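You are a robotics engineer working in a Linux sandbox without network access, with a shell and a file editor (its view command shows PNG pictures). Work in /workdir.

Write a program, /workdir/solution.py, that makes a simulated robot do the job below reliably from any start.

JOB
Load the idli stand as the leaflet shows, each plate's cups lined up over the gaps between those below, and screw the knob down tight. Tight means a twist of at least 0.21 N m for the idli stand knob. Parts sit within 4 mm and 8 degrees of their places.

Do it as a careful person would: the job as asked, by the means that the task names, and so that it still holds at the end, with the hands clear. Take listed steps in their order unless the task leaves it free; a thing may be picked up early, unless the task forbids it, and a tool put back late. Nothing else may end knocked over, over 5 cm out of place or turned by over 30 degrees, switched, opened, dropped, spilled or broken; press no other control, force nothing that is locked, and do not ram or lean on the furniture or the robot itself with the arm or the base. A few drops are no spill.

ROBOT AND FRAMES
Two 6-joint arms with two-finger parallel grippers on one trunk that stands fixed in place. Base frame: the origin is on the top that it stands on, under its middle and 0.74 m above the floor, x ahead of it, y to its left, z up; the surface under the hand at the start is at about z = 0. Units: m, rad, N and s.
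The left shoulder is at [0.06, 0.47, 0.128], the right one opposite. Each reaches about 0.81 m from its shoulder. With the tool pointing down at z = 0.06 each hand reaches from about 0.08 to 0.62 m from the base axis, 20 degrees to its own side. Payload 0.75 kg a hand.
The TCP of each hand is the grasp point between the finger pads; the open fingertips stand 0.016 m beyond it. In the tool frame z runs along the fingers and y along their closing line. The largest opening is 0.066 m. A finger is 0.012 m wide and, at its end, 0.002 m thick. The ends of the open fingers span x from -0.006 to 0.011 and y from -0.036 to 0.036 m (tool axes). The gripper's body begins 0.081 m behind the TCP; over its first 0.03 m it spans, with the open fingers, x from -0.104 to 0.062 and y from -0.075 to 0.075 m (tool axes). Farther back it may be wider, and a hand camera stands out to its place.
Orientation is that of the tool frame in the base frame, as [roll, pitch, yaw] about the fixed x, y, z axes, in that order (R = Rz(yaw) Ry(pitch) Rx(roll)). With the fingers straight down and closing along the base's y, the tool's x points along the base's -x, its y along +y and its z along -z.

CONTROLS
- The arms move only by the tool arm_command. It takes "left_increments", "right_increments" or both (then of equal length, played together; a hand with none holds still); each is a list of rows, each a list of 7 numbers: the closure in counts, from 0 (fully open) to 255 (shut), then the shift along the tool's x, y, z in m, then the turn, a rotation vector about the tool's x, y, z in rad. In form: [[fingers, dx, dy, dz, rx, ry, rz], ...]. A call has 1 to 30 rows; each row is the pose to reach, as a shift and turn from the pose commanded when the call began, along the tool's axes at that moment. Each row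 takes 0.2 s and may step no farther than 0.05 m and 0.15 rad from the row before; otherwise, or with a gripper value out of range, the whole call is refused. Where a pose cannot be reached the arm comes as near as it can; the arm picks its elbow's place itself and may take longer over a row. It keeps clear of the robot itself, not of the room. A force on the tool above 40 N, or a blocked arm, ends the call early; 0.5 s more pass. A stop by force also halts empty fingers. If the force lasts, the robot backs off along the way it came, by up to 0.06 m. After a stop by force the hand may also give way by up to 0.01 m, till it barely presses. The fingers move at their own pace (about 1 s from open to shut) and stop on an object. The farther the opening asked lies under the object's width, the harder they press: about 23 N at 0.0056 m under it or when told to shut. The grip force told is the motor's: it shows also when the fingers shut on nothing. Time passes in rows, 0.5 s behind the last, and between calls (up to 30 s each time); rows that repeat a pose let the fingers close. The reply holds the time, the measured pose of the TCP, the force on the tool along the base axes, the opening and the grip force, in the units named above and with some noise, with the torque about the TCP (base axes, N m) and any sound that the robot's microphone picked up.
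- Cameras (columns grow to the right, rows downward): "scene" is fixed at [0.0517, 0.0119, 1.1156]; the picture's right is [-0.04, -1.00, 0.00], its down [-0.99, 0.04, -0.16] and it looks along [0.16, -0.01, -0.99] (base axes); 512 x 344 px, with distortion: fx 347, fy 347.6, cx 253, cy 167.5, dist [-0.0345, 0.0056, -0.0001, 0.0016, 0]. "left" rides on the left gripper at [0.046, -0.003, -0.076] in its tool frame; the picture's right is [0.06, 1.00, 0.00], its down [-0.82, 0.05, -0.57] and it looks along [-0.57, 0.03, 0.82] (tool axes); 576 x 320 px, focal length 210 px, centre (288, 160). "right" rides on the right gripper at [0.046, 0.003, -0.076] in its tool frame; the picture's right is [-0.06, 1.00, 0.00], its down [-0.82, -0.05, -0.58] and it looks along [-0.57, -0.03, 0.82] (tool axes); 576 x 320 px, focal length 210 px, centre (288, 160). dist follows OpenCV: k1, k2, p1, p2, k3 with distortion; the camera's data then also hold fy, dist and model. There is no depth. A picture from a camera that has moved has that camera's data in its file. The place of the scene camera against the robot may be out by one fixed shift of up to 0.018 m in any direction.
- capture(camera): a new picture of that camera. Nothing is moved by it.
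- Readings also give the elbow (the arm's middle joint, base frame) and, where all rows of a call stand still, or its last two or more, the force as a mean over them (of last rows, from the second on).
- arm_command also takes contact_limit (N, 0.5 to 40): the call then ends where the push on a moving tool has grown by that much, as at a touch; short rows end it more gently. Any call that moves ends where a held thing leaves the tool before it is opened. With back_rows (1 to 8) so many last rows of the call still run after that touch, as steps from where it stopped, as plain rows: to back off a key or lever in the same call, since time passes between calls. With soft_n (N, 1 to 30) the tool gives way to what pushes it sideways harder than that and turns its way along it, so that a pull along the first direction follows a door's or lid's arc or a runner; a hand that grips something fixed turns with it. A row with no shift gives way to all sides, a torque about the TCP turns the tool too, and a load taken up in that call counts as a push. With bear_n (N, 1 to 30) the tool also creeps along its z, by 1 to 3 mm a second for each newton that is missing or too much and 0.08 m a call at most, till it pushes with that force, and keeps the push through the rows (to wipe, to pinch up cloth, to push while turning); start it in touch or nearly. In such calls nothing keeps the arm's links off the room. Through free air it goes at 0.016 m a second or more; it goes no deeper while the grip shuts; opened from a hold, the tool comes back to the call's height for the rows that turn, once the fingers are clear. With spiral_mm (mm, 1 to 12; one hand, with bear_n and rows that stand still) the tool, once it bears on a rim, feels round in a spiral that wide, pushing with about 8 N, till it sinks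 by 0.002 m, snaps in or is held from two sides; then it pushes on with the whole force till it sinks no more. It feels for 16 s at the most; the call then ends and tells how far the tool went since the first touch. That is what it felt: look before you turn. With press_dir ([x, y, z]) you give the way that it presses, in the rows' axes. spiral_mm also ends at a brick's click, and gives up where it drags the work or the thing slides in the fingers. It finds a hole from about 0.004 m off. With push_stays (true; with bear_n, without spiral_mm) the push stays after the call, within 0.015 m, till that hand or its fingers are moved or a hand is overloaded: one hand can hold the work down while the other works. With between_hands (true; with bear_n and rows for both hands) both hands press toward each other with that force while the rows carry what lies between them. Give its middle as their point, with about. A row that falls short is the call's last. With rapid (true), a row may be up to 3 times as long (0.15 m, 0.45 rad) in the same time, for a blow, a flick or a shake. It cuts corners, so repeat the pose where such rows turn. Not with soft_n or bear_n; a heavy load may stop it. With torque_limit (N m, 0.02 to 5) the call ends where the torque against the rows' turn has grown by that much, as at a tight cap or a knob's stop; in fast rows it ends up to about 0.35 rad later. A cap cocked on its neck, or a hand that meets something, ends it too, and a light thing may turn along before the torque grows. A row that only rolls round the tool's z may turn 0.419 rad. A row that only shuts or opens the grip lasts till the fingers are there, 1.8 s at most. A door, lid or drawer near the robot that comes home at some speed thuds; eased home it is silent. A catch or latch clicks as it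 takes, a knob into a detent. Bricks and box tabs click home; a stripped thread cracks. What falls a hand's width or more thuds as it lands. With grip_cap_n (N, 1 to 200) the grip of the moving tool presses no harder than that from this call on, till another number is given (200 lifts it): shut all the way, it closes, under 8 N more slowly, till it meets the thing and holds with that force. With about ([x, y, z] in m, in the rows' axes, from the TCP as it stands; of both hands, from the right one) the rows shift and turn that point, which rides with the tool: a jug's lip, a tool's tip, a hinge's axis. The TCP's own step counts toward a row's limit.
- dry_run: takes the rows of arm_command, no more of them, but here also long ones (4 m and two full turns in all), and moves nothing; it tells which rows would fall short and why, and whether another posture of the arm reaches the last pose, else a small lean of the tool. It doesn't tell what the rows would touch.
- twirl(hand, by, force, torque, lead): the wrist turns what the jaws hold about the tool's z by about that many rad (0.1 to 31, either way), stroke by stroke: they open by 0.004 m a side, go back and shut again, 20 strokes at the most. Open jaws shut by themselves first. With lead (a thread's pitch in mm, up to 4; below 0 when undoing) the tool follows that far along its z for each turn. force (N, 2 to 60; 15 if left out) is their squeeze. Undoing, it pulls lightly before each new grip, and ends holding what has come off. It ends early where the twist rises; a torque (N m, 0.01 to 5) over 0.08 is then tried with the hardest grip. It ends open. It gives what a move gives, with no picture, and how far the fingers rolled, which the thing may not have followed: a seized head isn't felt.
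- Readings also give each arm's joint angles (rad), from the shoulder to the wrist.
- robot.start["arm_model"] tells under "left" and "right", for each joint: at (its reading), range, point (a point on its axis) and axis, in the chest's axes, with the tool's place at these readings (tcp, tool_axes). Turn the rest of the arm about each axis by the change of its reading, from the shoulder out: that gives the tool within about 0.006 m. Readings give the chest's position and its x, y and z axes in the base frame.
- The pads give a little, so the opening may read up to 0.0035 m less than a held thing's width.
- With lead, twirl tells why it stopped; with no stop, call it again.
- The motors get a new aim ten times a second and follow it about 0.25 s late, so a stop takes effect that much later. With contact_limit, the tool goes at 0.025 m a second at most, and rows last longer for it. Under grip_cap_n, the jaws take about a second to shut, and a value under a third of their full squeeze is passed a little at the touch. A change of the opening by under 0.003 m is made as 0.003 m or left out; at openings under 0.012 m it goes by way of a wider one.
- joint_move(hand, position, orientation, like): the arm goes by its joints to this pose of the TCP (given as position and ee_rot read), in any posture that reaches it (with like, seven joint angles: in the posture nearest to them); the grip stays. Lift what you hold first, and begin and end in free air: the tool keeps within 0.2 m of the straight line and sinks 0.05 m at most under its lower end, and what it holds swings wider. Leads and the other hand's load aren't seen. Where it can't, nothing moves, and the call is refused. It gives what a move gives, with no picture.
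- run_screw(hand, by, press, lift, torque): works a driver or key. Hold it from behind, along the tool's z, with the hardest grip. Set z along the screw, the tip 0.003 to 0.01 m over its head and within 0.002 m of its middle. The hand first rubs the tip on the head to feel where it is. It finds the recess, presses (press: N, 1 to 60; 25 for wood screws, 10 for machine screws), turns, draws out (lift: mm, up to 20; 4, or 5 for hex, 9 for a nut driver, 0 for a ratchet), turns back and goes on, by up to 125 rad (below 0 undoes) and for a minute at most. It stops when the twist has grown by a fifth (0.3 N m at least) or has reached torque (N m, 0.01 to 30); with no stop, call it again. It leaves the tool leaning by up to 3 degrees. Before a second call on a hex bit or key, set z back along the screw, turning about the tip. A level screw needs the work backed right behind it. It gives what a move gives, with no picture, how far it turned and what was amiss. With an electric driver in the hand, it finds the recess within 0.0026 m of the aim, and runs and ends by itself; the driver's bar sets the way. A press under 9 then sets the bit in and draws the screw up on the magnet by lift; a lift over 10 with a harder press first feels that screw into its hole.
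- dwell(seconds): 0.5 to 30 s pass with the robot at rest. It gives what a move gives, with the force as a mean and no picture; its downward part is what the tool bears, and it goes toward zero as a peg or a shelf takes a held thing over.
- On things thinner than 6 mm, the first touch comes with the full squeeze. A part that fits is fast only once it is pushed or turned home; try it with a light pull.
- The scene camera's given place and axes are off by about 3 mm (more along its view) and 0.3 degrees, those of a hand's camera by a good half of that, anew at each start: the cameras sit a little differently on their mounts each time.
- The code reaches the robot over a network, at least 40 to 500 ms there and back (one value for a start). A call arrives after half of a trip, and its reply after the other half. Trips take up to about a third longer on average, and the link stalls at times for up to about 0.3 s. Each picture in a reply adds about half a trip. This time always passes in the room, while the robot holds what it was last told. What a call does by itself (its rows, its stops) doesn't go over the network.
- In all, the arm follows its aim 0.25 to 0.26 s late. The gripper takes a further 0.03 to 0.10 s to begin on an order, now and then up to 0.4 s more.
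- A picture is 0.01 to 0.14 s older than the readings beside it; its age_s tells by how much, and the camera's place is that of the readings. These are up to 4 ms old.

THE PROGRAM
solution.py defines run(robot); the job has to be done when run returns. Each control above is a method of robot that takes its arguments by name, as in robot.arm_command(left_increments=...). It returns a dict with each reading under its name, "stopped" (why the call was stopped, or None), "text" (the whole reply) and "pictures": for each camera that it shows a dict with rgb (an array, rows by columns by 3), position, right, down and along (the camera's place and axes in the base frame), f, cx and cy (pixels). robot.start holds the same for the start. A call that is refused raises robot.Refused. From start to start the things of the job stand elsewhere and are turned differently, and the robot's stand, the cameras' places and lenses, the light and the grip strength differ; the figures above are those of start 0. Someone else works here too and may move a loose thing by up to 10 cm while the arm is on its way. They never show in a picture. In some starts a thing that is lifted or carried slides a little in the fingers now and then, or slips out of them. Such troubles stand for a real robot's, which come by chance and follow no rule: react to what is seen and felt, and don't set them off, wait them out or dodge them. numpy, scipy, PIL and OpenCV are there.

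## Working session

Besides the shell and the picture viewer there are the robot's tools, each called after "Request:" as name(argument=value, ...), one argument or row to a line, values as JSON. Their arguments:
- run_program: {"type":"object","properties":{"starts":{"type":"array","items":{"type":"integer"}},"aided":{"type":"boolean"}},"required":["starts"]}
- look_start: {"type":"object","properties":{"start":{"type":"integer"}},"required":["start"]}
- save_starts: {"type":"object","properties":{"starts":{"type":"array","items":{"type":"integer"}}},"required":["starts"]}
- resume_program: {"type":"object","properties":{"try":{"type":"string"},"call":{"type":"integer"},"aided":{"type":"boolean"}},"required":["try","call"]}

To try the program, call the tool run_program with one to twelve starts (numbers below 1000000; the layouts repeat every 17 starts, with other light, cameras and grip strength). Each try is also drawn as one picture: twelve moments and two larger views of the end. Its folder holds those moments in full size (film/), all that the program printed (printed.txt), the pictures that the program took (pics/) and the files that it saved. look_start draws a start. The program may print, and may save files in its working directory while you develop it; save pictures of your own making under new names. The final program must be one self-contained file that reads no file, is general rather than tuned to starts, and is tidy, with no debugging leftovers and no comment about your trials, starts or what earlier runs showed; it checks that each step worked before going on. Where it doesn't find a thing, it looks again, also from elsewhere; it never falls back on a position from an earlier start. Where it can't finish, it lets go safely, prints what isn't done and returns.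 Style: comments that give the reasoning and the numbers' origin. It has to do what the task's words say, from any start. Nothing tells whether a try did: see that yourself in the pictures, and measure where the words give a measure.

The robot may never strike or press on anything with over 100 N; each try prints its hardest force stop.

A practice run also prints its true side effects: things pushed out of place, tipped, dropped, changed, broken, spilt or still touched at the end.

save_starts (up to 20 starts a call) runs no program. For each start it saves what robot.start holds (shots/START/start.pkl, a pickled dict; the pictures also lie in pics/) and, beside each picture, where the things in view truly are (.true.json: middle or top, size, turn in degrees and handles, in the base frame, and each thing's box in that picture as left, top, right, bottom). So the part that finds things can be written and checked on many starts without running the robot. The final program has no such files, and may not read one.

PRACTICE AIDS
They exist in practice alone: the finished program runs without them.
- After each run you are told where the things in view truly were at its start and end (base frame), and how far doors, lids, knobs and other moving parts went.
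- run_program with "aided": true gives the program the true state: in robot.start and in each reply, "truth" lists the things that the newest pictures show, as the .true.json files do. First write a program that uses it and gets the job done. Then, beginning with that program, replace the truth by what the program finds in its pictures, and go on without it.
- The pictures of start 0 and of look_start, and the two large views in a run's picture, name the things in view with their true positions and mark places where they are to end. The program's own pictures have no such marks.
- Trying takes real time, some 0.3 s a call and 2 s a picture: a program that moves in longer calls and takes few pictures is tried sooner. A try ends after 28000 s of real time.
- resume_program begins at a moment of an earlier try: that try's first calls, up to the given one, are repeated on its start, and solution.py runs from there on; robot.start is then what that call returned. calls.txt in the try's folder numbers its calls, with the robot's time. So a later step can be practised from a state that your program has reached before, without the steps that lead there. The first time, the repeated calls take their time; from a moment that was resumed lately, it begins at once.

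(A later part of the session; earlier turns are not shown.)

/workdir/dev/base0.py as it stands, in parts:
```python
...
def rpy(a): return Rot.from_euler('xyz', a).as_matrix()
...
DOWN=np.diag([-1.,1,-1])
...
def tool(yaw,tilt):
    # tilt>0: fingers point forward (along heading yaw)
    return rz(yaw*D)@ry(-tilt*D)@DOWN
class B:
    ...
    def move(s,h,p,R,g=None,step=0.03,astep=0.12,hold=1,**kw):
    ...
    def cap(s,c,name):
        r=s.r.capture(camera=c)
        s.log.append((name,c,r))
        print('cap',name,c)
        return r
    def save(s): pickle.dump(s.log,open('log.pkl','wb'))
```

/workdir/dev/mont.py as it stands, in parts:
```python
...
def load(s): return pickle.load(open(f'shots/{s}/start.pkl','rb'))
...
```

View /workdir/runs/003_start0/film.png

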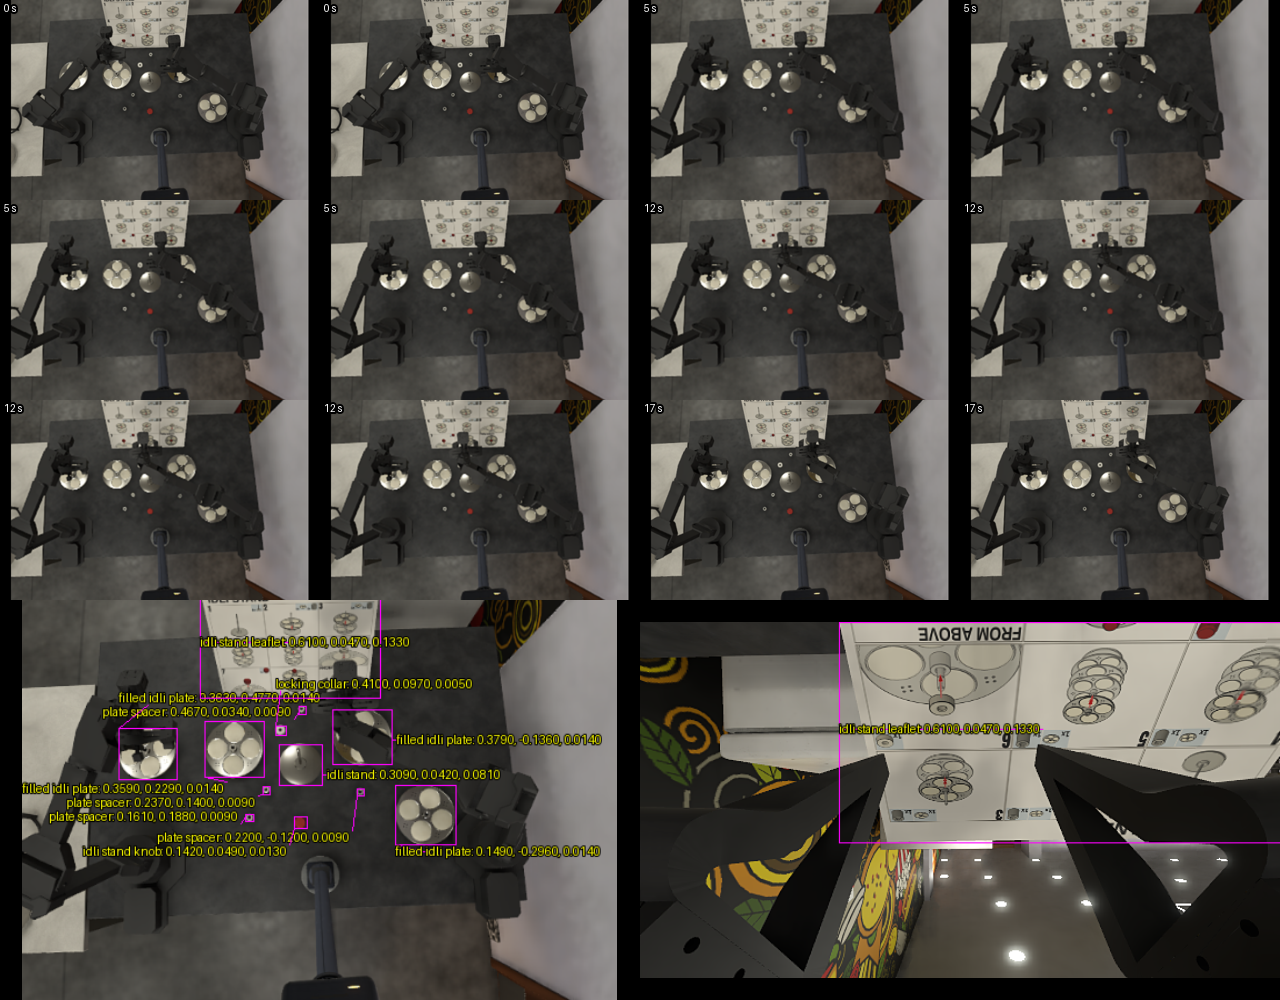

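```bash
cd /workdir; python3 -c "
import cv2,numpy as np
ims=[cv2.imread(f'runs/003_start0/pics/{n}_right.png')[::-1,::-1] for n in ('011','014','016','018')]
ims=[cv2.resize(i[100:,100:500],None,fx=2.2,fy=2.2,interpolation=cv2.INTER_CUBIC) for i in ims]
cv2.imwrite('v/a.png',np.vstack([np.hstack(ims[:2]),np.hstack(ims[2:])]))"
```

```text
(no output)
```

View /workdir/v/a.png

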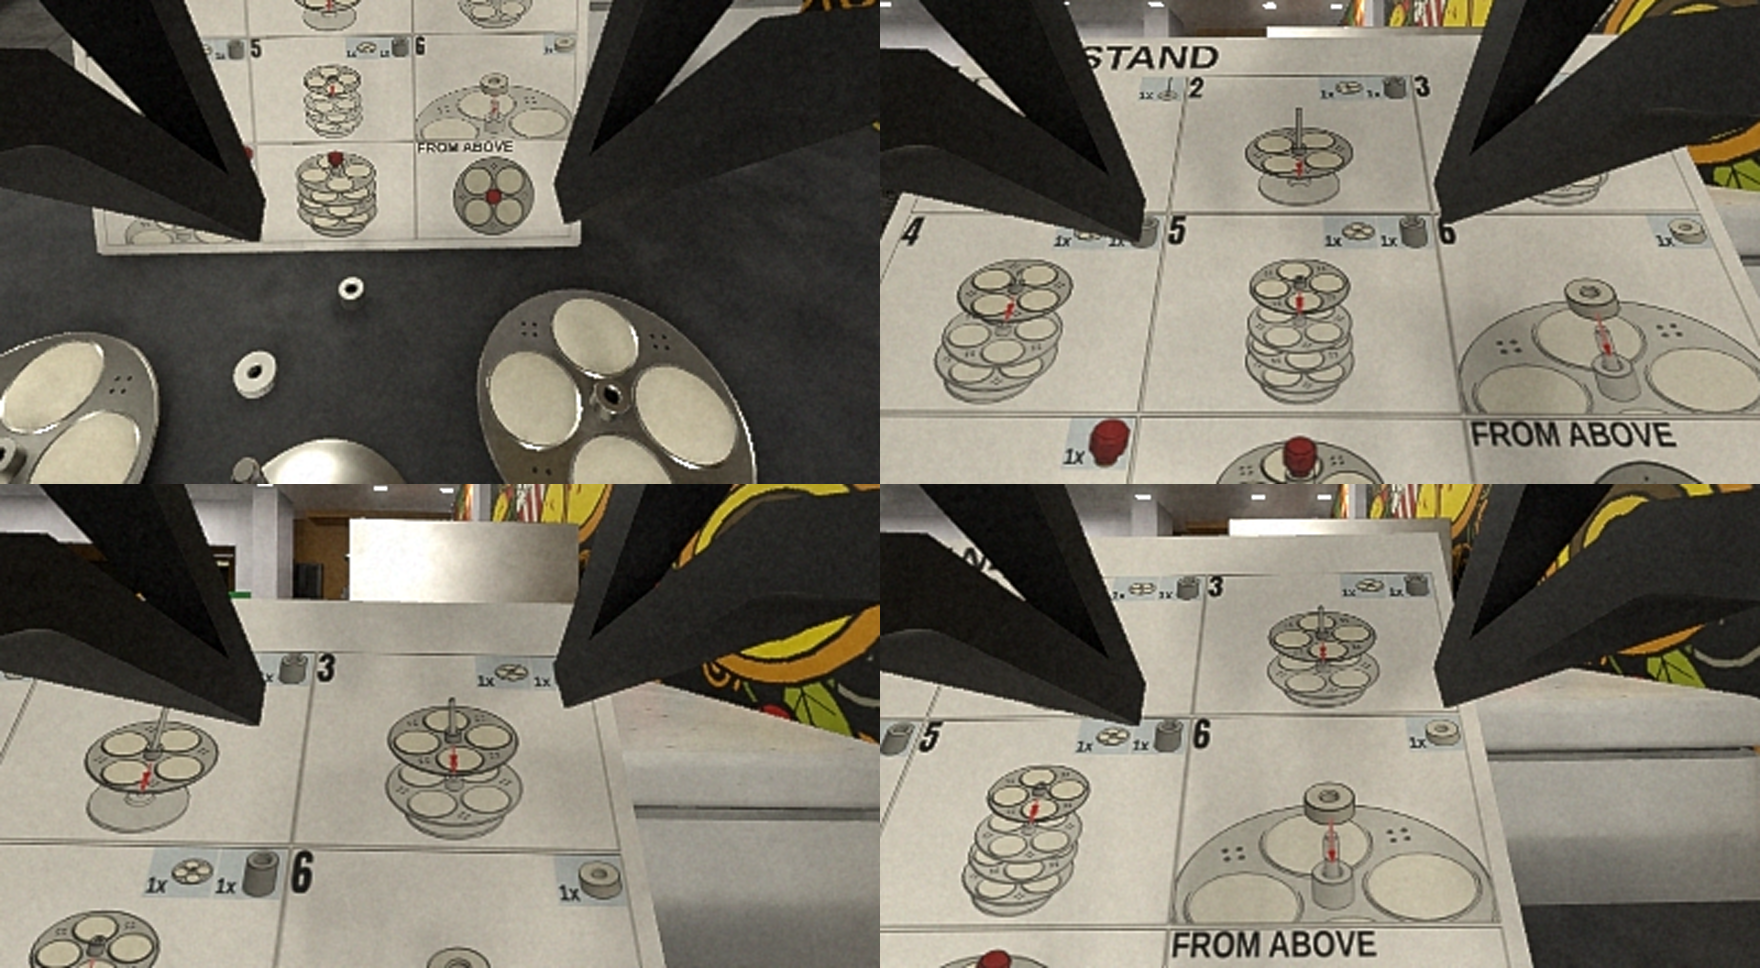

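```bash
cd /workdir; cat >> dev/base0.py <<'E'
class Kin:
    def __init__(s,m,chest):
        idx=[0,1,3,4,5,6]
        s.at=np.array(m['at'])[idx]; s.rng=np.array(m['range'])[idx]
        s.pt=np.array(m['point'])[idx]+chest; s.ax=np.array(m['axis'])[idx]; s.ax/=np.linalg.norm(s.ax,axis=1)[:,None]
        s.tcp=np.array(m['tcp'])+chest; 
        U,_,V=np.linalg.svd(np.array(m['tool_axes']).T); s.R=U@V
    def fk(s,q,jac=False):
        R=np.eye(3); t=np.zeros(3); A=[];P=[]
        for i in range(6):
            A.append(R@s.ax[i]); P.append(R@s.pt[i]+t)
            Ri=Rot.from_rotvec(s.ax[i]*(q[i]-s.at[i])).as_matrix()
            t=t+R@(s.pt[i]-Ri@s.pt[i]); R=R@Ri
        p=R@s.tcp+t
        if jac: return p,R@s.R,np.array([np.r_[np.cross(a,p-o),a] for a,o in zip(A,P)]).T
        return p,R@s.R
    def ik(s,p,R,q):
        q=np.array(q,float)
        for it in range(100):
            p1,R1,J=s.fk(q,True)
            e=np.r_[p-p1,Rot.from_matrix(R@R1.T).as_rotvec()]
            if np.linalg.norm(e)<1e-5: return q,True
            dq=np.linalg.solve(J.T@J+1e-4*np.eye(6),J.T@e); dq*=min(1,0.3/abs(dq).max())
            q=np.clip(q+dq,s.rng[:,0],s.rng[:,1])
        return q,False
def q6(r,h): return np.array(r[h+'_joint angles'])[[0,1,3,4,5,6]]
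def look(cam,target,side='left'):
    pass
E
cat > dev/t1.py <<'E'
exec(open('dev/base0.py').read())
d=pickle.load(open('shots/0/start.pkl','rb'))
K={h:Kin(d['arm_model'][h],np.array([0,0,0.128])) for h in('left','right')}
for h in K: print(K[h].fk(q6(d,h)), d[h+'_position'],rpy(d[h+'_ee_rot']))
print(K['right'].fk([0.963, 0.497, 1.061, -0.852, 1.115, 1.155])[0])
def t(h,p,R):
    print(h,p,K[h].ik(np.array(p),R,q6(d,h)))
t('left',[0.54,0.19,0.25],tool(0,30))
t('left',[0.55,0.05,0.25],tool(0,30))
t('left',[0.53,0.05,0.22],tool(-10,30))
t('left',[0.26,0.35,0.05],tool(-45,65))
t('left',[0.28,0.10,0.17],tool(-60,60))
t('left',[0.28,0.10,0.03],tool(-60,55))
t('right',[0.25,-0.1,0.25],tool(70,60))
E
python3 dev/t1.py
```

```text
(array([0.3629, 0.208 , 0.2153]), array([[-1.    ,  0.0034, -0.008 ],
       [ 0.0033,  0.9999,  0.0103],
       [ 0.008 ,  0.0103, -0.9999]])) [0.3636, 0.208, 0.215] [[-1.      0.0017 -0.009 ]
 [ 0.0016  0.9999  0.0106]
 [ 0.009   0.0106 -0.9999]]
(array([ 0.2813, -0.0689,  0.2686]), array([[-1.    , -0.0029, -0.0073],
       [-0.0028,  0.9999, -0.0108],
       [ 0.0073, -0.0108, -0.9999]])) [0.2818, -0.0692, 0.2683] [[-1.     -0.0017 -0.007 ]
 [-0.0016  0.9999 -0.0126]
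 [ 0.007  -0.0126 -0.9999]]
[ 0.5048 -0.0671  0.2503]
left [0.54, 0.19, 0.25] (array([ 0.6346,  0.4153,  1.0065, -0.3124,  1.2985,  0.6538]), True)
left [0.55, 0.05, 0.25] (array([ 0.8221,  0.8307,  0.3349, -0.3572,  1.5983,  0.7404]), False)
left [0.53, 0.05, 0.22] (array([ 0.8252,  0.8939,  0.2577, -0.3067,  1.5603,  0.5856]), False)
left [0.26, 0.35, 0.05] (array([-0.1099, -0.0851,  3.0976, -0.9483, -1.0555,  0.1151]), True)
left [0.28, 0.1, 0.17] (array([ 1.0256, -0.1754,  2.3241, -0.3357, -0.0565,  0.3238]), True)
left [0.28, 0.1, 0.03] (array([ 1.0264,  0.2186,  2.4234, -0.0383, -0.4597,  0.0217]), True)
right [0.25, -0.1, 0.25] (array([ 1.0078, -0.3387,  2.1819,  0.6252,  0.3195, -0.7096]), True)
```

```bash
cd /workdir; cat dev/base0.py > solution.py; cat >> solution.py <<'E'
def run(robot):
    b=B(robot)
    b.move('right',[0.30,-0.25,0.26],tool(20,10))
    b.move('left',[0.45,0.19,0.24],tool(-10,30))
    b.move('left',[0.57,0.19,0.21],tool(-10,40)); b.cap('left','p1')
    b.move('left',[0.52,0.19,0.13],tool(-10,35)); b.cap('left','p7')
    b.move('left',[0.50,0.12,0.21],tool(-20,50))
    b.move('left',[0.58,0.07,0.20],tool(-25,58)); b.cap('left','p2')
    b.move('left',[0.54,0.06,0.15],tool(-25,50)); b.cap('left','p5')
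    b.move('left',[0.40,0.15,0.22],tool(-45,45))
    b.move('left',[0.28,0.075,0.19],tool(-55,50)); b.cap('left','rodtop')
    b.move('left',[0.275,0.09,0.10],tool(-55,55)); b.cap('left','rodmid')
    b.move('left',[0.29,0.07,0.05],tool(-55,45)); b.cap('left','rodfoot')
    b.move('left',[0.23,0.155,0.08],tool(-62,45))
    b.move('left',[0.232,0.15,0.035],tool(-62,45)); b.cap('left','spacer')
    b.move('left',[0.26,0.25,0.10],tool(-42,50))
    b.move('left',[0.30,0.275,0.05],tool(-42,55)); b.cap('left','plate1')
    b.move('left',[0.345,0.24,0.06],tool(-42,40)); b.cap('left','plate2')
    b.move('left',[0.355,0.232,0.055],tool(-42,10)); b.cap('left','plate3')
    b.move('left',[0.38,0.14,0.09],tool(-45,30))
    b.move('left',[0.405,0.105,0.03],tool(-45,40)); b.cap('left','collar')
    b.move('left',[0.34,0.2,0.14],tool(-45,30))
    b.move('left',[0.14,0.075,0.10],tool(-80,45))
    b.move('left',[0.14,0.07,0.04],tool(-80,45)); b.cap('left','knob')
    b.move('left',[0.2,0.1,0.2],tool(-80,45))
    b.move('right',[0.22,-0.1,0.2],tool(0,0))
    b.move('left',[0.22,0.08,0.25],tool(-90,75)); b.cap('left','grip1')
    b.move('right',[0.22,-0.1,0.2],tool(-60,0),g=180); b.cap('left','grip2')
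    b.cap('right','closed')
    b.save()
E
```

```text
(no output)
```

Request:
run_program(
  starts=[0],
  aided=true,
)

```text
start 0: the program ran to its end; ended at 56 s after 42 calls; force stops 0; side effects: none; picture: runs/004_start0/film.png
truly, at the start (base frame, m): idli stand middle [0.309, 0.042, 0.081], turned -92.0 degrees; plate spacer middle [0.467, 0.034, 0.009], turned 110.0 degrees; filled idli plate middle [0.359, 0.229, 0.014], turned -92.0 degrees; plate spacer middle [0.161, 0.188, 0.009], turned 74.0 degrees; filled idli plate middle [0.379, -0.136, 0.014], turned -8.0 degrees; plate spacer middle [0.237, 0.14, 0.009], turned 112.0 degrees; filled idli plate middle [0.363, 0.477, 0.014], turned -77.0 degrees; plate spacer middle [0.22, -0.12, 0.009], turned -22.0 degrees; filled idli plate middle [0.149, -0.296, 0.014], turned 160.0 degrees; locking collar middle [0.41, 0.097, 0.005], turned 117.0 degrees; idli stand knob middle [0.142, 0.049, 0.013], turned -66.0 degrees; idli stand leaflet middle [0.61, 0.047, 0.133], turned -91.0 degrees
truly, at the end (base frame, m): idli stand middle [0.309, 0.042, 0.081], turned -92.0 degrees; plate spacer middle [0.467, 0.034, 0.009], turned 110.0 degrees; filled idli plate middle [0.359, 0.229, 0.014], turned -92.0 degrees; plate spacer middle [0.161, 0.188, 0.009], turned 74.0 degrees; filled idli plate middle [0.379, -0.136, 0.014], turned -8.0 degrees; filled idli plate middle [0.363, 0.477, 0.014], turned -77.0 degrees; plate spacer middle [0.22, -0.12, 0.009], turned -22.0 degrees; filled idli plate middle [0.149, -0.296, 0.014], turned 160.0 degrees; locking collar middle [0.41, 0.097, 0.005], turned 117.0 degrees; idli stand knob middle [0.142, 0.049, 0.013], turned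 -66.0 degrees; idli stand leaflet middle [0.61, 0.047, 0.133], turned -91.0 degrees
049, 0.101, 2.136] []
cap rodfoot left
move left [0.23  0.155 0.08 ] err [ 2.1 -5.1 -3.1] [0.4864 0.2324 0.2251] None F [4.3, -13.4, -3.7] q [1.077, -0.152, 0.0, 2.519, -2.236, -0.002, 2.234] []
move left [0.232 0.15  0.035] err [-0.2  0.2 41.6] [0.5142 0.3019 0.1773] None F [3.2, -12.7, -3.2] q [1.077, -0.152, 0.0, 2.519, -2.234, -0.002, 2.232] []
cap spacer left
move left [0.26 0.25 0.1 ] err [2.  1.  2.7] [-0.3625  0.0696 -0.4667] None F [7.3, -9.2, 1.5] q [0.911, -0.482, 0.0, 2.742, -1.485, 0.126, 1.597] []
move left [0.3   0.275 0.05 ] err [-35.  -21.3  52.7] [2.1373 3.6089 0.2523] None F [3.4, -4.9, 2.4] q [0.894, -0.482, 0.0, 2.751, -1.651, 0.12, 1.766] []
cap plate1 left
move left [0.345 0.24  0.06 ] err [-5.6  0.1 -2.6] [-0.1235 -0.0329  0.0241] None F [-10.9, 6.5, 0.4] q [0.663, -0.093, 0.0, 2.496, -2.3, -0.061, 2.248] []
cap plate2 left
move left [0.355 0.232 0.055] err [-1.3  3.8 -1.4] [-4.7744 -3.358  -1.0639] None F [-11.0, 7.6, -1.3] q [0.648, 0.07, 0.0, 2.135, -3.061, -0.668, 2.983] []
cap plate3 left
move left [0.38 0.14 0.09] err [-2.5 20.8 -6.8] [0.633  3.2771 0.1878] None F [-8.8, 10.2, 0.1] q [0.754, 0.126, 0.0, 1.997, -3.061, -0.546, 3.063] []
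move left [0.405 0.105 0.03 ] err [-8.3 24.5 26.6] [ 3.2051  4.1827 -0.9546] None F [-3.1, 5.4, 3.2] q [0.782, 0.239, 0.0, 1.997, -3.067, -0.302, 3.061] []
cap collar left
move left [0.34 0.2  0.14] err [ 0.3 -4.1 -6.2] [-1.1443  1.5723 -0.0229] None F [9.4, -10.5, -0.3] q [0.75, -0.127, 0.0, 2.133, -3.061, -0.621, 3.061] []
move left [0.14  0.075 0.1  ] err [41.8 25.1  8. ] [2.7709 1.2923 8.1519] None F [2.2, -2.0, 5.9] q [1.246, -0.15, 0.0, 2.354, -3.072, -0.206, 3.072] []
move left [0.14 0.07 0.04] err [21.7 16.6 35.4] [1.3076 0.5643 4.5299] None F [3.9, -1.9, 5.9] q [1.306, -0.047, 0.0, 2.396, -2.81, -0.037, 2.803] []
cap knob left
move left [0.2 0.1 0.2] err [ -3.7   2.1 -16.3] [ 1.7588  1.0456 -0.7196] None F [-1.6, -0.6, -9.6] q [1.108, -0.265, 0.0, 2.187, -2.714, -0.532, 2.553] []
move right [ 0.22 -0.1   0.2 ] err [-0.8 -2.   3.8] [ 0.0247 -0.7448  0.206 ] None F [-5.7, -13.5, -7.5] q [1.168, 0.138, 0.0, 1.477, -0.01, 1.522, 1.164] []
move left [0.22 0.08 0.25] err [ 1.9 -1.2 17.5] [-1.3792 -1.322   0.1012] None F [-1.2, -3.0, 6.5] q [0.888, -0.267, 0.0, 2.244, -1.433, -0.658, 1.187] []
cap grip1 left
move right [ 0.22 -0.1   0.2 ] err [-2.   1.4  0.4] [-0.0334  0.2851  0.436 ] None F [-2.0, -3.7, 1.2] q [1.166, 0.154, 0.0, 1.468, 0.005, 1.524, 2.204] []
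cap grip2 left
cap closed right
```

```bash
cd /workdir; head -20 runs/004_start0/printed.txt | cut -c1-220; cat > dev/show.py <<'E'
import sys,pickle,cv2,numpy as np
run=sys.argv[1]; names=sys.argv[3:]; sc=float(sys.argv[2])
log=pickle.load(open(f'runs/{run}/log.pkl','rb'))
ims=[]
for n in names:
    for name,c,r in log:
        if name==n:
            im=r['pictures'][c]['rgb'][::-1,::-1,::-1] if c!='scene' else r['pictures'][c]['rgb'][:,:,::-1]
            im=cv2.resize(np.ascontiguousarray(im),None,fx=sc,fy=sc,interpolation=cv2.INTER_CUBIC)
            cv2.putText(im,n,(5,20),0,0.7,(0,255,255),2); ims.append(im)
if len(ims)%2: ims.append(ims[0]*0)
cv2.imwrite('v/a.png',np.vstack([np.hstack(ims[i:i+2]) for i in range(0,len(ims),2)]))
E
python3 dev/show.py 004_start0 1.5 p1 p7 p2 p5 rodtop rodmid
```

```text
move right [ 0.3  -0.25  0.26] err [ 1.7 -0.4 -3.5] [ 0.0433  0.4749 -0.0494] None F [8.2, 9.8, 8.5] q [0.777, -0.208, 0.0, 1.712, -0.066, 1.484, 0.429] []
move left [0.45 0.19 0.24] err [ 1.4 -1.2 -8.3] [0.2988 1.2624 0.4424] None F [15.0, -12.4, 7.2] q [0.73, 0.133, 0.0, 1.475, -0.291, 1.121, 0.635] []
move left [0.57 0.19 0.21] err [-4.4 -0.4 11.2] [-0.5918 -0.7034 -0.1676] None F [-17.0, 10.4, -5.8] q [0.597, 0.34, 0.0, 1.292, -0.347, 0.869, 0.557] []
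cap p1 left
move left [0.52 0.19 0.13] err [ 5.1  2.2 -8.1] [ 0.2977  0.1719 -0.0493] None F [12.4, -8.0, 0.2] q [0.632, 0.34, 0.0, 1.587, -0.407, 0.7, 0.7] []
cap p7 left
move left [0.5  0.12 0.21] err [ -0.4   1.5 -10.9] [ 1.433   1.0941 -0.0081] None F [-0.3, 0.6, -6.8] q [0.789, 0.25, 0.0, 1.567, -0.602, 0.621, 0.799] []
move left [0.58 0.07 0.2 ] err [-4.6 -0.9 23.2] [-1.3302 -1.4537  0.0629] None F [-15.3, 12.9, -3.1] q [0.738, 0.469, 0.0, 1.253, -0.599, 0.466, 0.712] []
cap p2 left
move left [0.54 0.06 0.15] err [ 5.  -2.8  6.8] [-0.8395 -0.8951 -0.1973] None F [4.1, -1.9, 5.6] q [0.787, 0.51, 0.0, 1.326, -0.565, 0.511, 0.733] []
cap p5 left
move left [0.4  0.15 0.22] err [ -0.3  -3.8 -11.9] [ 1.0543  0.8411 -0.1538] None F [9.4, -11.1, 0.7] q [0.75, -0.059, 0.0, 1.894, 0.045, 0.545, -0.068] []
move left [0.28  0.075 0.19 ] err [0.5 3.  2.1] [ 0.323  -0.2956  0.4133] None F [7.5, -13.3, 1.9] q [1.115, -0.129, 0.0, 2.084, -0.387, 0.347, 0.464] []
cap rodtop left
move left [0.275 0.09  0.1  ] err [-0.3 -1.5 11.9] [-1.3808 -0.6334 -0.1011] None F [3.7, -1.9, 6.4] q [1.114, -0.014, 0.0, 2.344, -2.506, 0.209, 2.606] []
cap rodmid left
move left [0.29 0.07 0.05] err [-3.3  3.7 -5.4] [ 0.3605  0.023  -0.3107] None F [-7.7, 9.6, 3.7] q [1.091, 0.197, 0.0, 2.217, -2.049, 0.101, 2.136] []
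cap rodfoot left
move left [0.23  0.155 0.08 ] err [ 2.1 -5.1 -3.1] [0.4864 0.2324 0.2251] None F [4.3, -13.4, -3.7] q [1.077, -0.152, 0.0, 2.519, -2.236, -0.002, 2.234] []
move left [0.232 0.15  0.035] err [-0.2  0.2 41.6] [0.5142 0.3019 0.1773] None F [3.2, -12.7, -3.2] q [1.077, -0.152, 0.0, 2.519, -2.234, -0.002, 2.232] []
```

View /workdir/v/a.png

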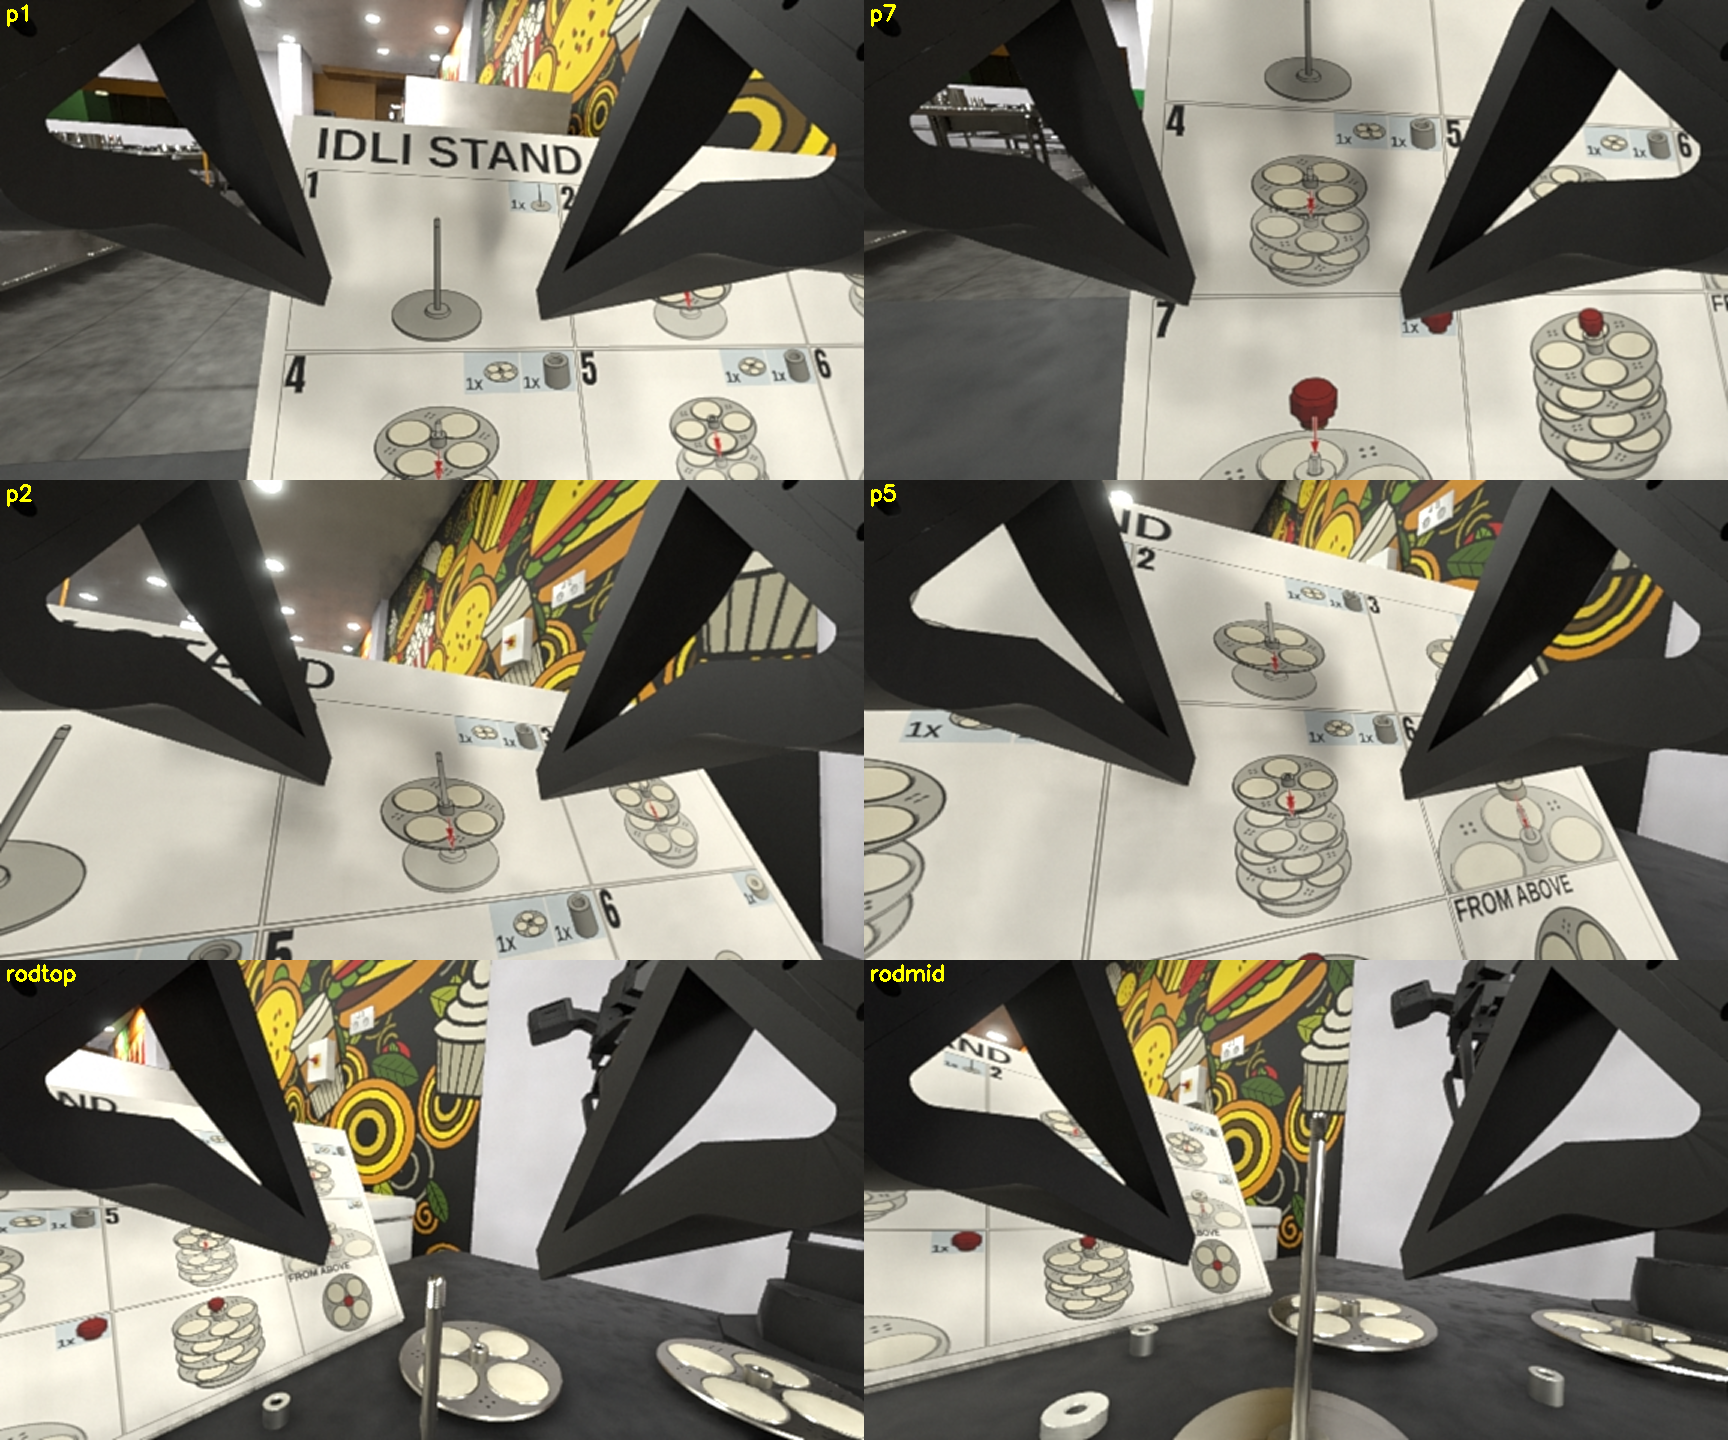

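```bash
cd /workdir; python3 dev/show.py 004_start0 1.5 rodfoot plate2 plate3 collar knob grip1
```

```text
(no output)
```

View /workdir/v/a.png

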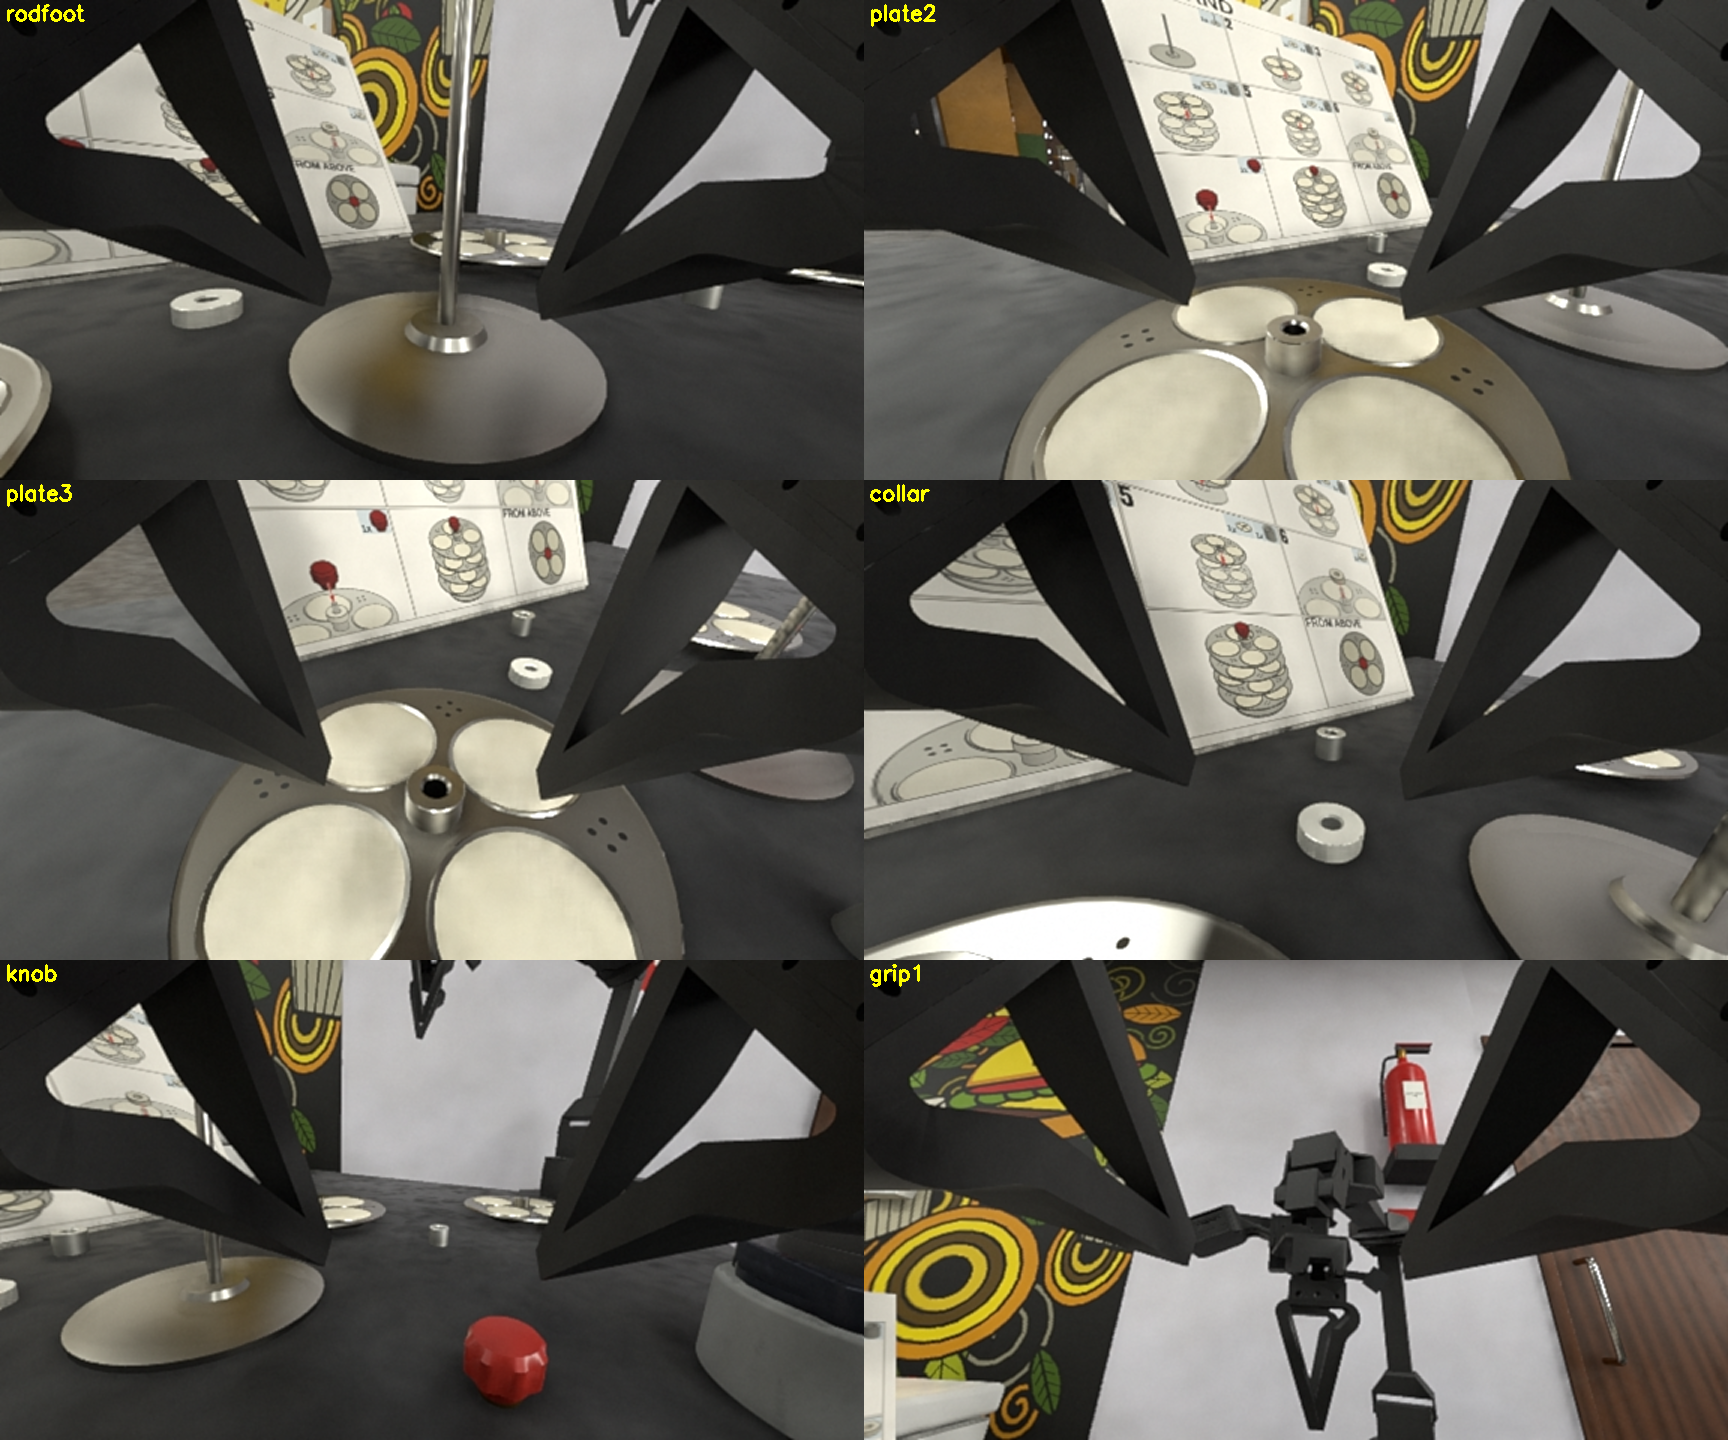

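```bash
cd /workdir; cat > dev/t2.py <<'E'
import pickle,cv2,numpy as np
log={n:(c,r) for n,c,r in pickle.load(open('runs/004_start0/log.pkl','rb'))}
def crop(n,x0,y0,w,h,sc,g=1):
    c,r=log[n]; im=r['pictures'][c]['rgb'][::-1,::-1,::-1][y0:y0+h,x0:x0+w]
    im=(255*(im/255.)**g).astype(np.uint8)
    return cv2.resize(im,None,fx=sc,fy=sc,interpolation=cv2.INTER_CUBIC)
a=np.hstack([crop('grip1',200,110,200,210,3,.55),crop('grip2',200,110,200,210,3,.55),crop('closed',188,60,200,210,3,.55)])
b=np.hstack([crop('plate3',260,175,60,70,6),crop('plate2',255,195,60,70,6),crop('rodtop',260,195,60,70,6),crop('collar',280,195,60,70,6),crop('knob',305,230,60,70,6)])
cv2.imwrite('v/a.png',np.vstack([a,b]))
print(log['closed'][1]['text'], log['closed'][1]['taken'])
E
python3 dev/t2.py
```

```text
taken 
```

View /workdir/v/a.png

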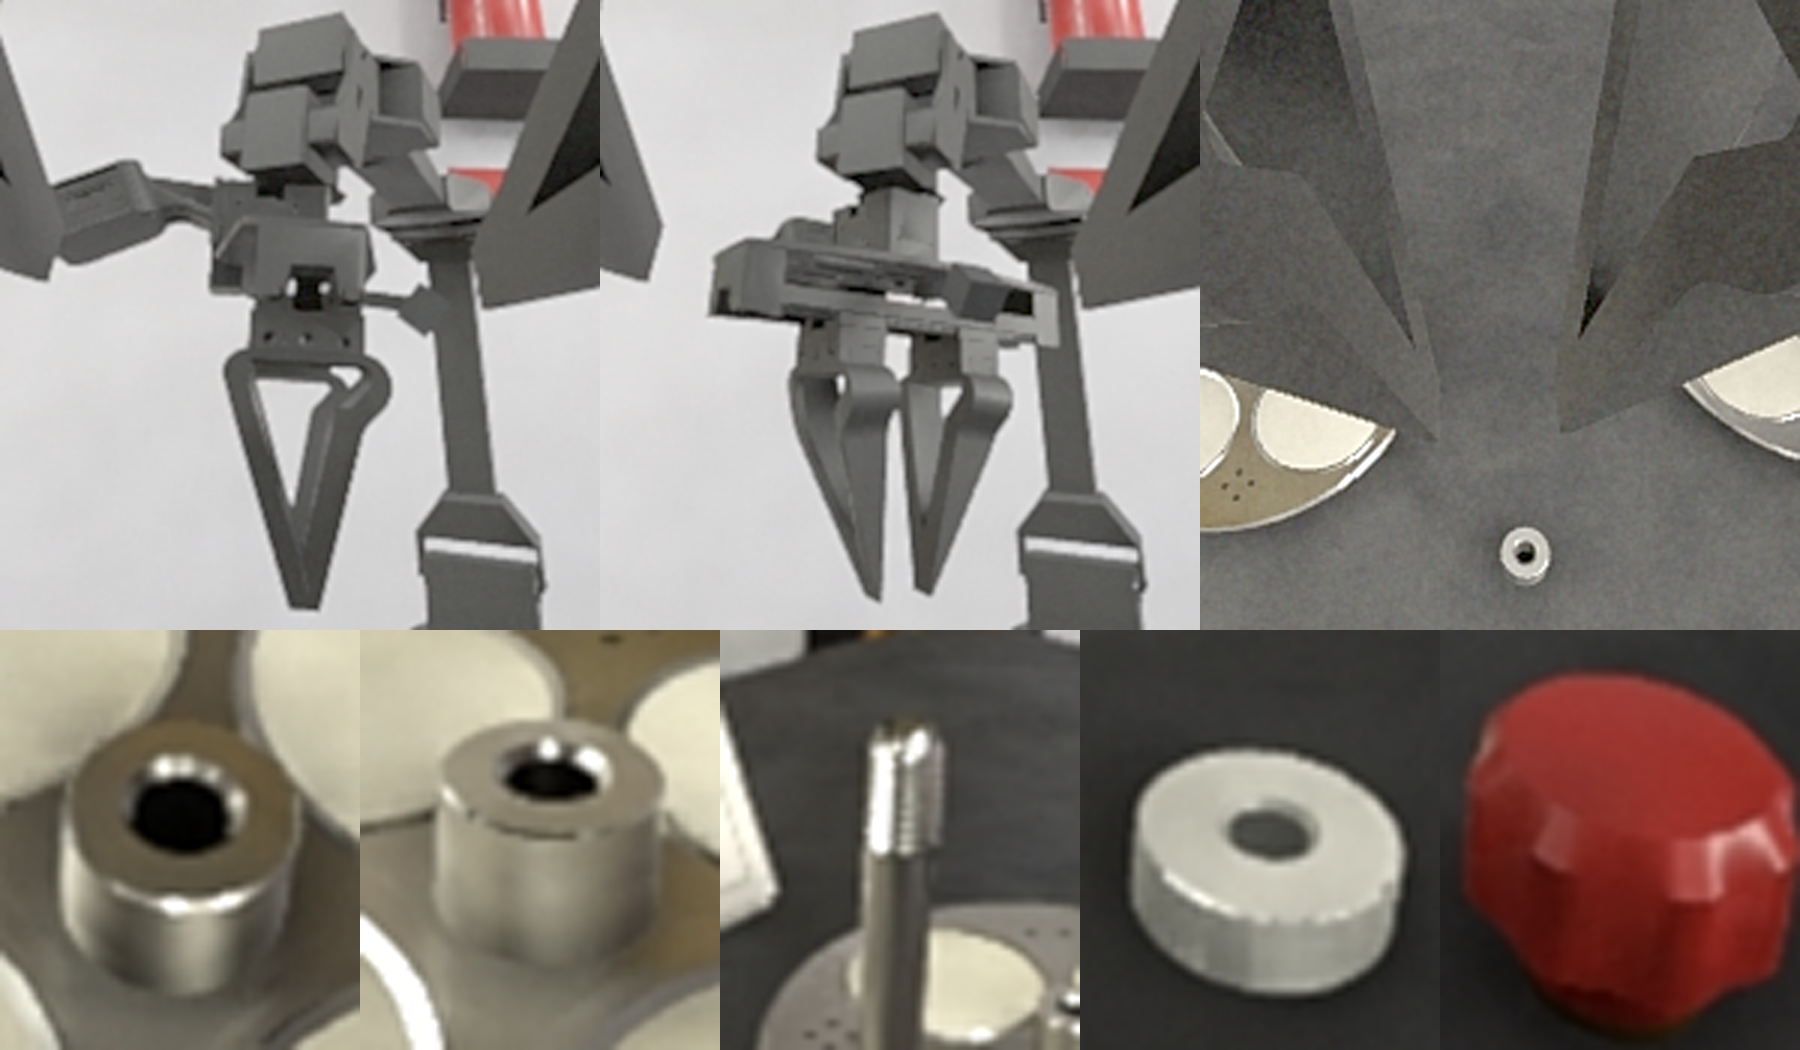

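```bash
cd /workdir; cat >> dev/base0.py <<'E'
SH={'left':np.array([.06,.47]),'right':np.array([.06,-.47])}
def bearing(h,p): d=np.array(p[:2])-SH[h]; return np.arctan2(d[1],d[0])/D
class A:
    def __init__(s,robot):
        s.r=robot; s.last=robot.start; s.g={'left':0,'right':0}; s.log=[]; s.tr=[]
        s.K={h:Kin(robot.start['arm_model'][h],np.array([0,0,0.128])) for h in SH}
        s.cmd={h:(s.pose(h)[0],DOWN.copy()) for h in SH}
        s.q={h:s.K[h].ik(*s.cmd[h],q6(s.last,h))[0] for h in SH}
    def pose(s,h): return np.array(s.last[h+'_position']), rpy(s.last[h+'_ee_rot'])
    def play(s,h,poses,tag='',**kw):
        for k in range(0,len(poses),30):
            p0,R0=s.cmd[h]; ch=poses[k:k+30]
            rows=[[float(x) for x in (s.g[h],*(R0.T@(p-p0)),*Rot.from_matrix(R0.T@R).as_rotvec())] for p,R in ch]
            s.last=s.r.arm_command(**{h+'_increments':rows},**kw)
            s.cmd[h]=ch[-1]
            for p,R in ch: s.q[h]=s.K[h].ik(p,R,s.q[h])[0]
        s.tr.append((tag,h,s.q[h].copy(),s.cmd[h],s.last))
        if s.last['stopped']: print('STOP',s.last['text'])
        return s.last
    def jmove(s,h,q1,step=0.03,astep=0.1,hold=1,tag='',**kw):
        q0=s.q[h]; K=s.K[h]; n=1
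        while True:
            ps=[K.fk(q0+(q1-q0)*i/n) for i in range(n+1)]
            m=max(max(np.linalg.norm(a[0]-b[0])/step,Rot.from_matrix(a[1].T@b[1]).magnitude()/astep) for a,b in zip(ps,ps[1:]))
            if m<=1: break
            n=int(np.ceil(n*m))
        return s.play(h,ps[1:]+[ps[-1]]*hold,tag,**kw)
    def line(s,h,p,R=None,step=0.03,astep=0.1,hold=1,tag='',**kw):
        p0,R0=s.cmd[h]; p=np.array(p,float); R=R0 if R is None else R
        w=Rot.from_matrix(R0.T@R).as_rotvec(); n=int(max(1,np.ceil(np.linalg.norm(p-p0)/step),np.ceil(np.linalg.norm(w)/astep)))
        ps=[(p0+(p-p0)*i/n,R0@Rot.from_rotvec(w*i/n).as_matrix()) for i in range(1,n+1)]
        return s.play(h,ps+[ps[-1]]*hold,tag,**kw)
    def go(s,h,p,R,**kw):
        q,ok=s.K[h].ik(np.array(p,float),R,s.q[h])
        if not ok or abs(q[4])<0.2: print('skip',h,p,q); return None
        s.jmove(h,q,**kw); s.rep(h); return True
    def rep(s,h):
        p,R=s.pose(h); print(h,s.cmd[h][0],'e',(p-s.cmd[h][0])*1e3,'dq',(q6(s.last,h)-s.q[h])*1e3,'q',s.q[h].round(2))
    def cap(s,c,name):
        r=s.r.capture(camera=c); r['read']=s.last; s.log.append((name,c,r)); return r
    def save(s): pickle.dump(s.log,open('log.pkl','wb')); pickle.dump(s.tr,open('tr.pkl','wb'))
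E
cat dev/base0.py > solution.py; cat >> solution.py <<'E'
def run(robot):
    a=A(robot); h='left'
    a.line(h,a.cmd[h][0],tag='still'); a.rep(h)
    p=[0.30,0.12,0.24]
    a.go(h,p,tool(bearing(h,p)+25,32),tag='go')
    q0=a.q[h].copy()
    for j in range(6):
        seq=list(range(4,41,4))+list(range(36,-41,-4))+list(range(-36,1,4))
        sc=[0.6,1,1,2,2,2][j]
        for v in seq:
            q=q0.copy(); q[j]+=v*1e-3*sc
            a.jmove(h,q,hold=0,tag=f'j{j}')
    for i in range(3):
        a.last=robot.dwell(seconds=3); a.rep(h)
    a.save()
E
```

```text
(no output)
```

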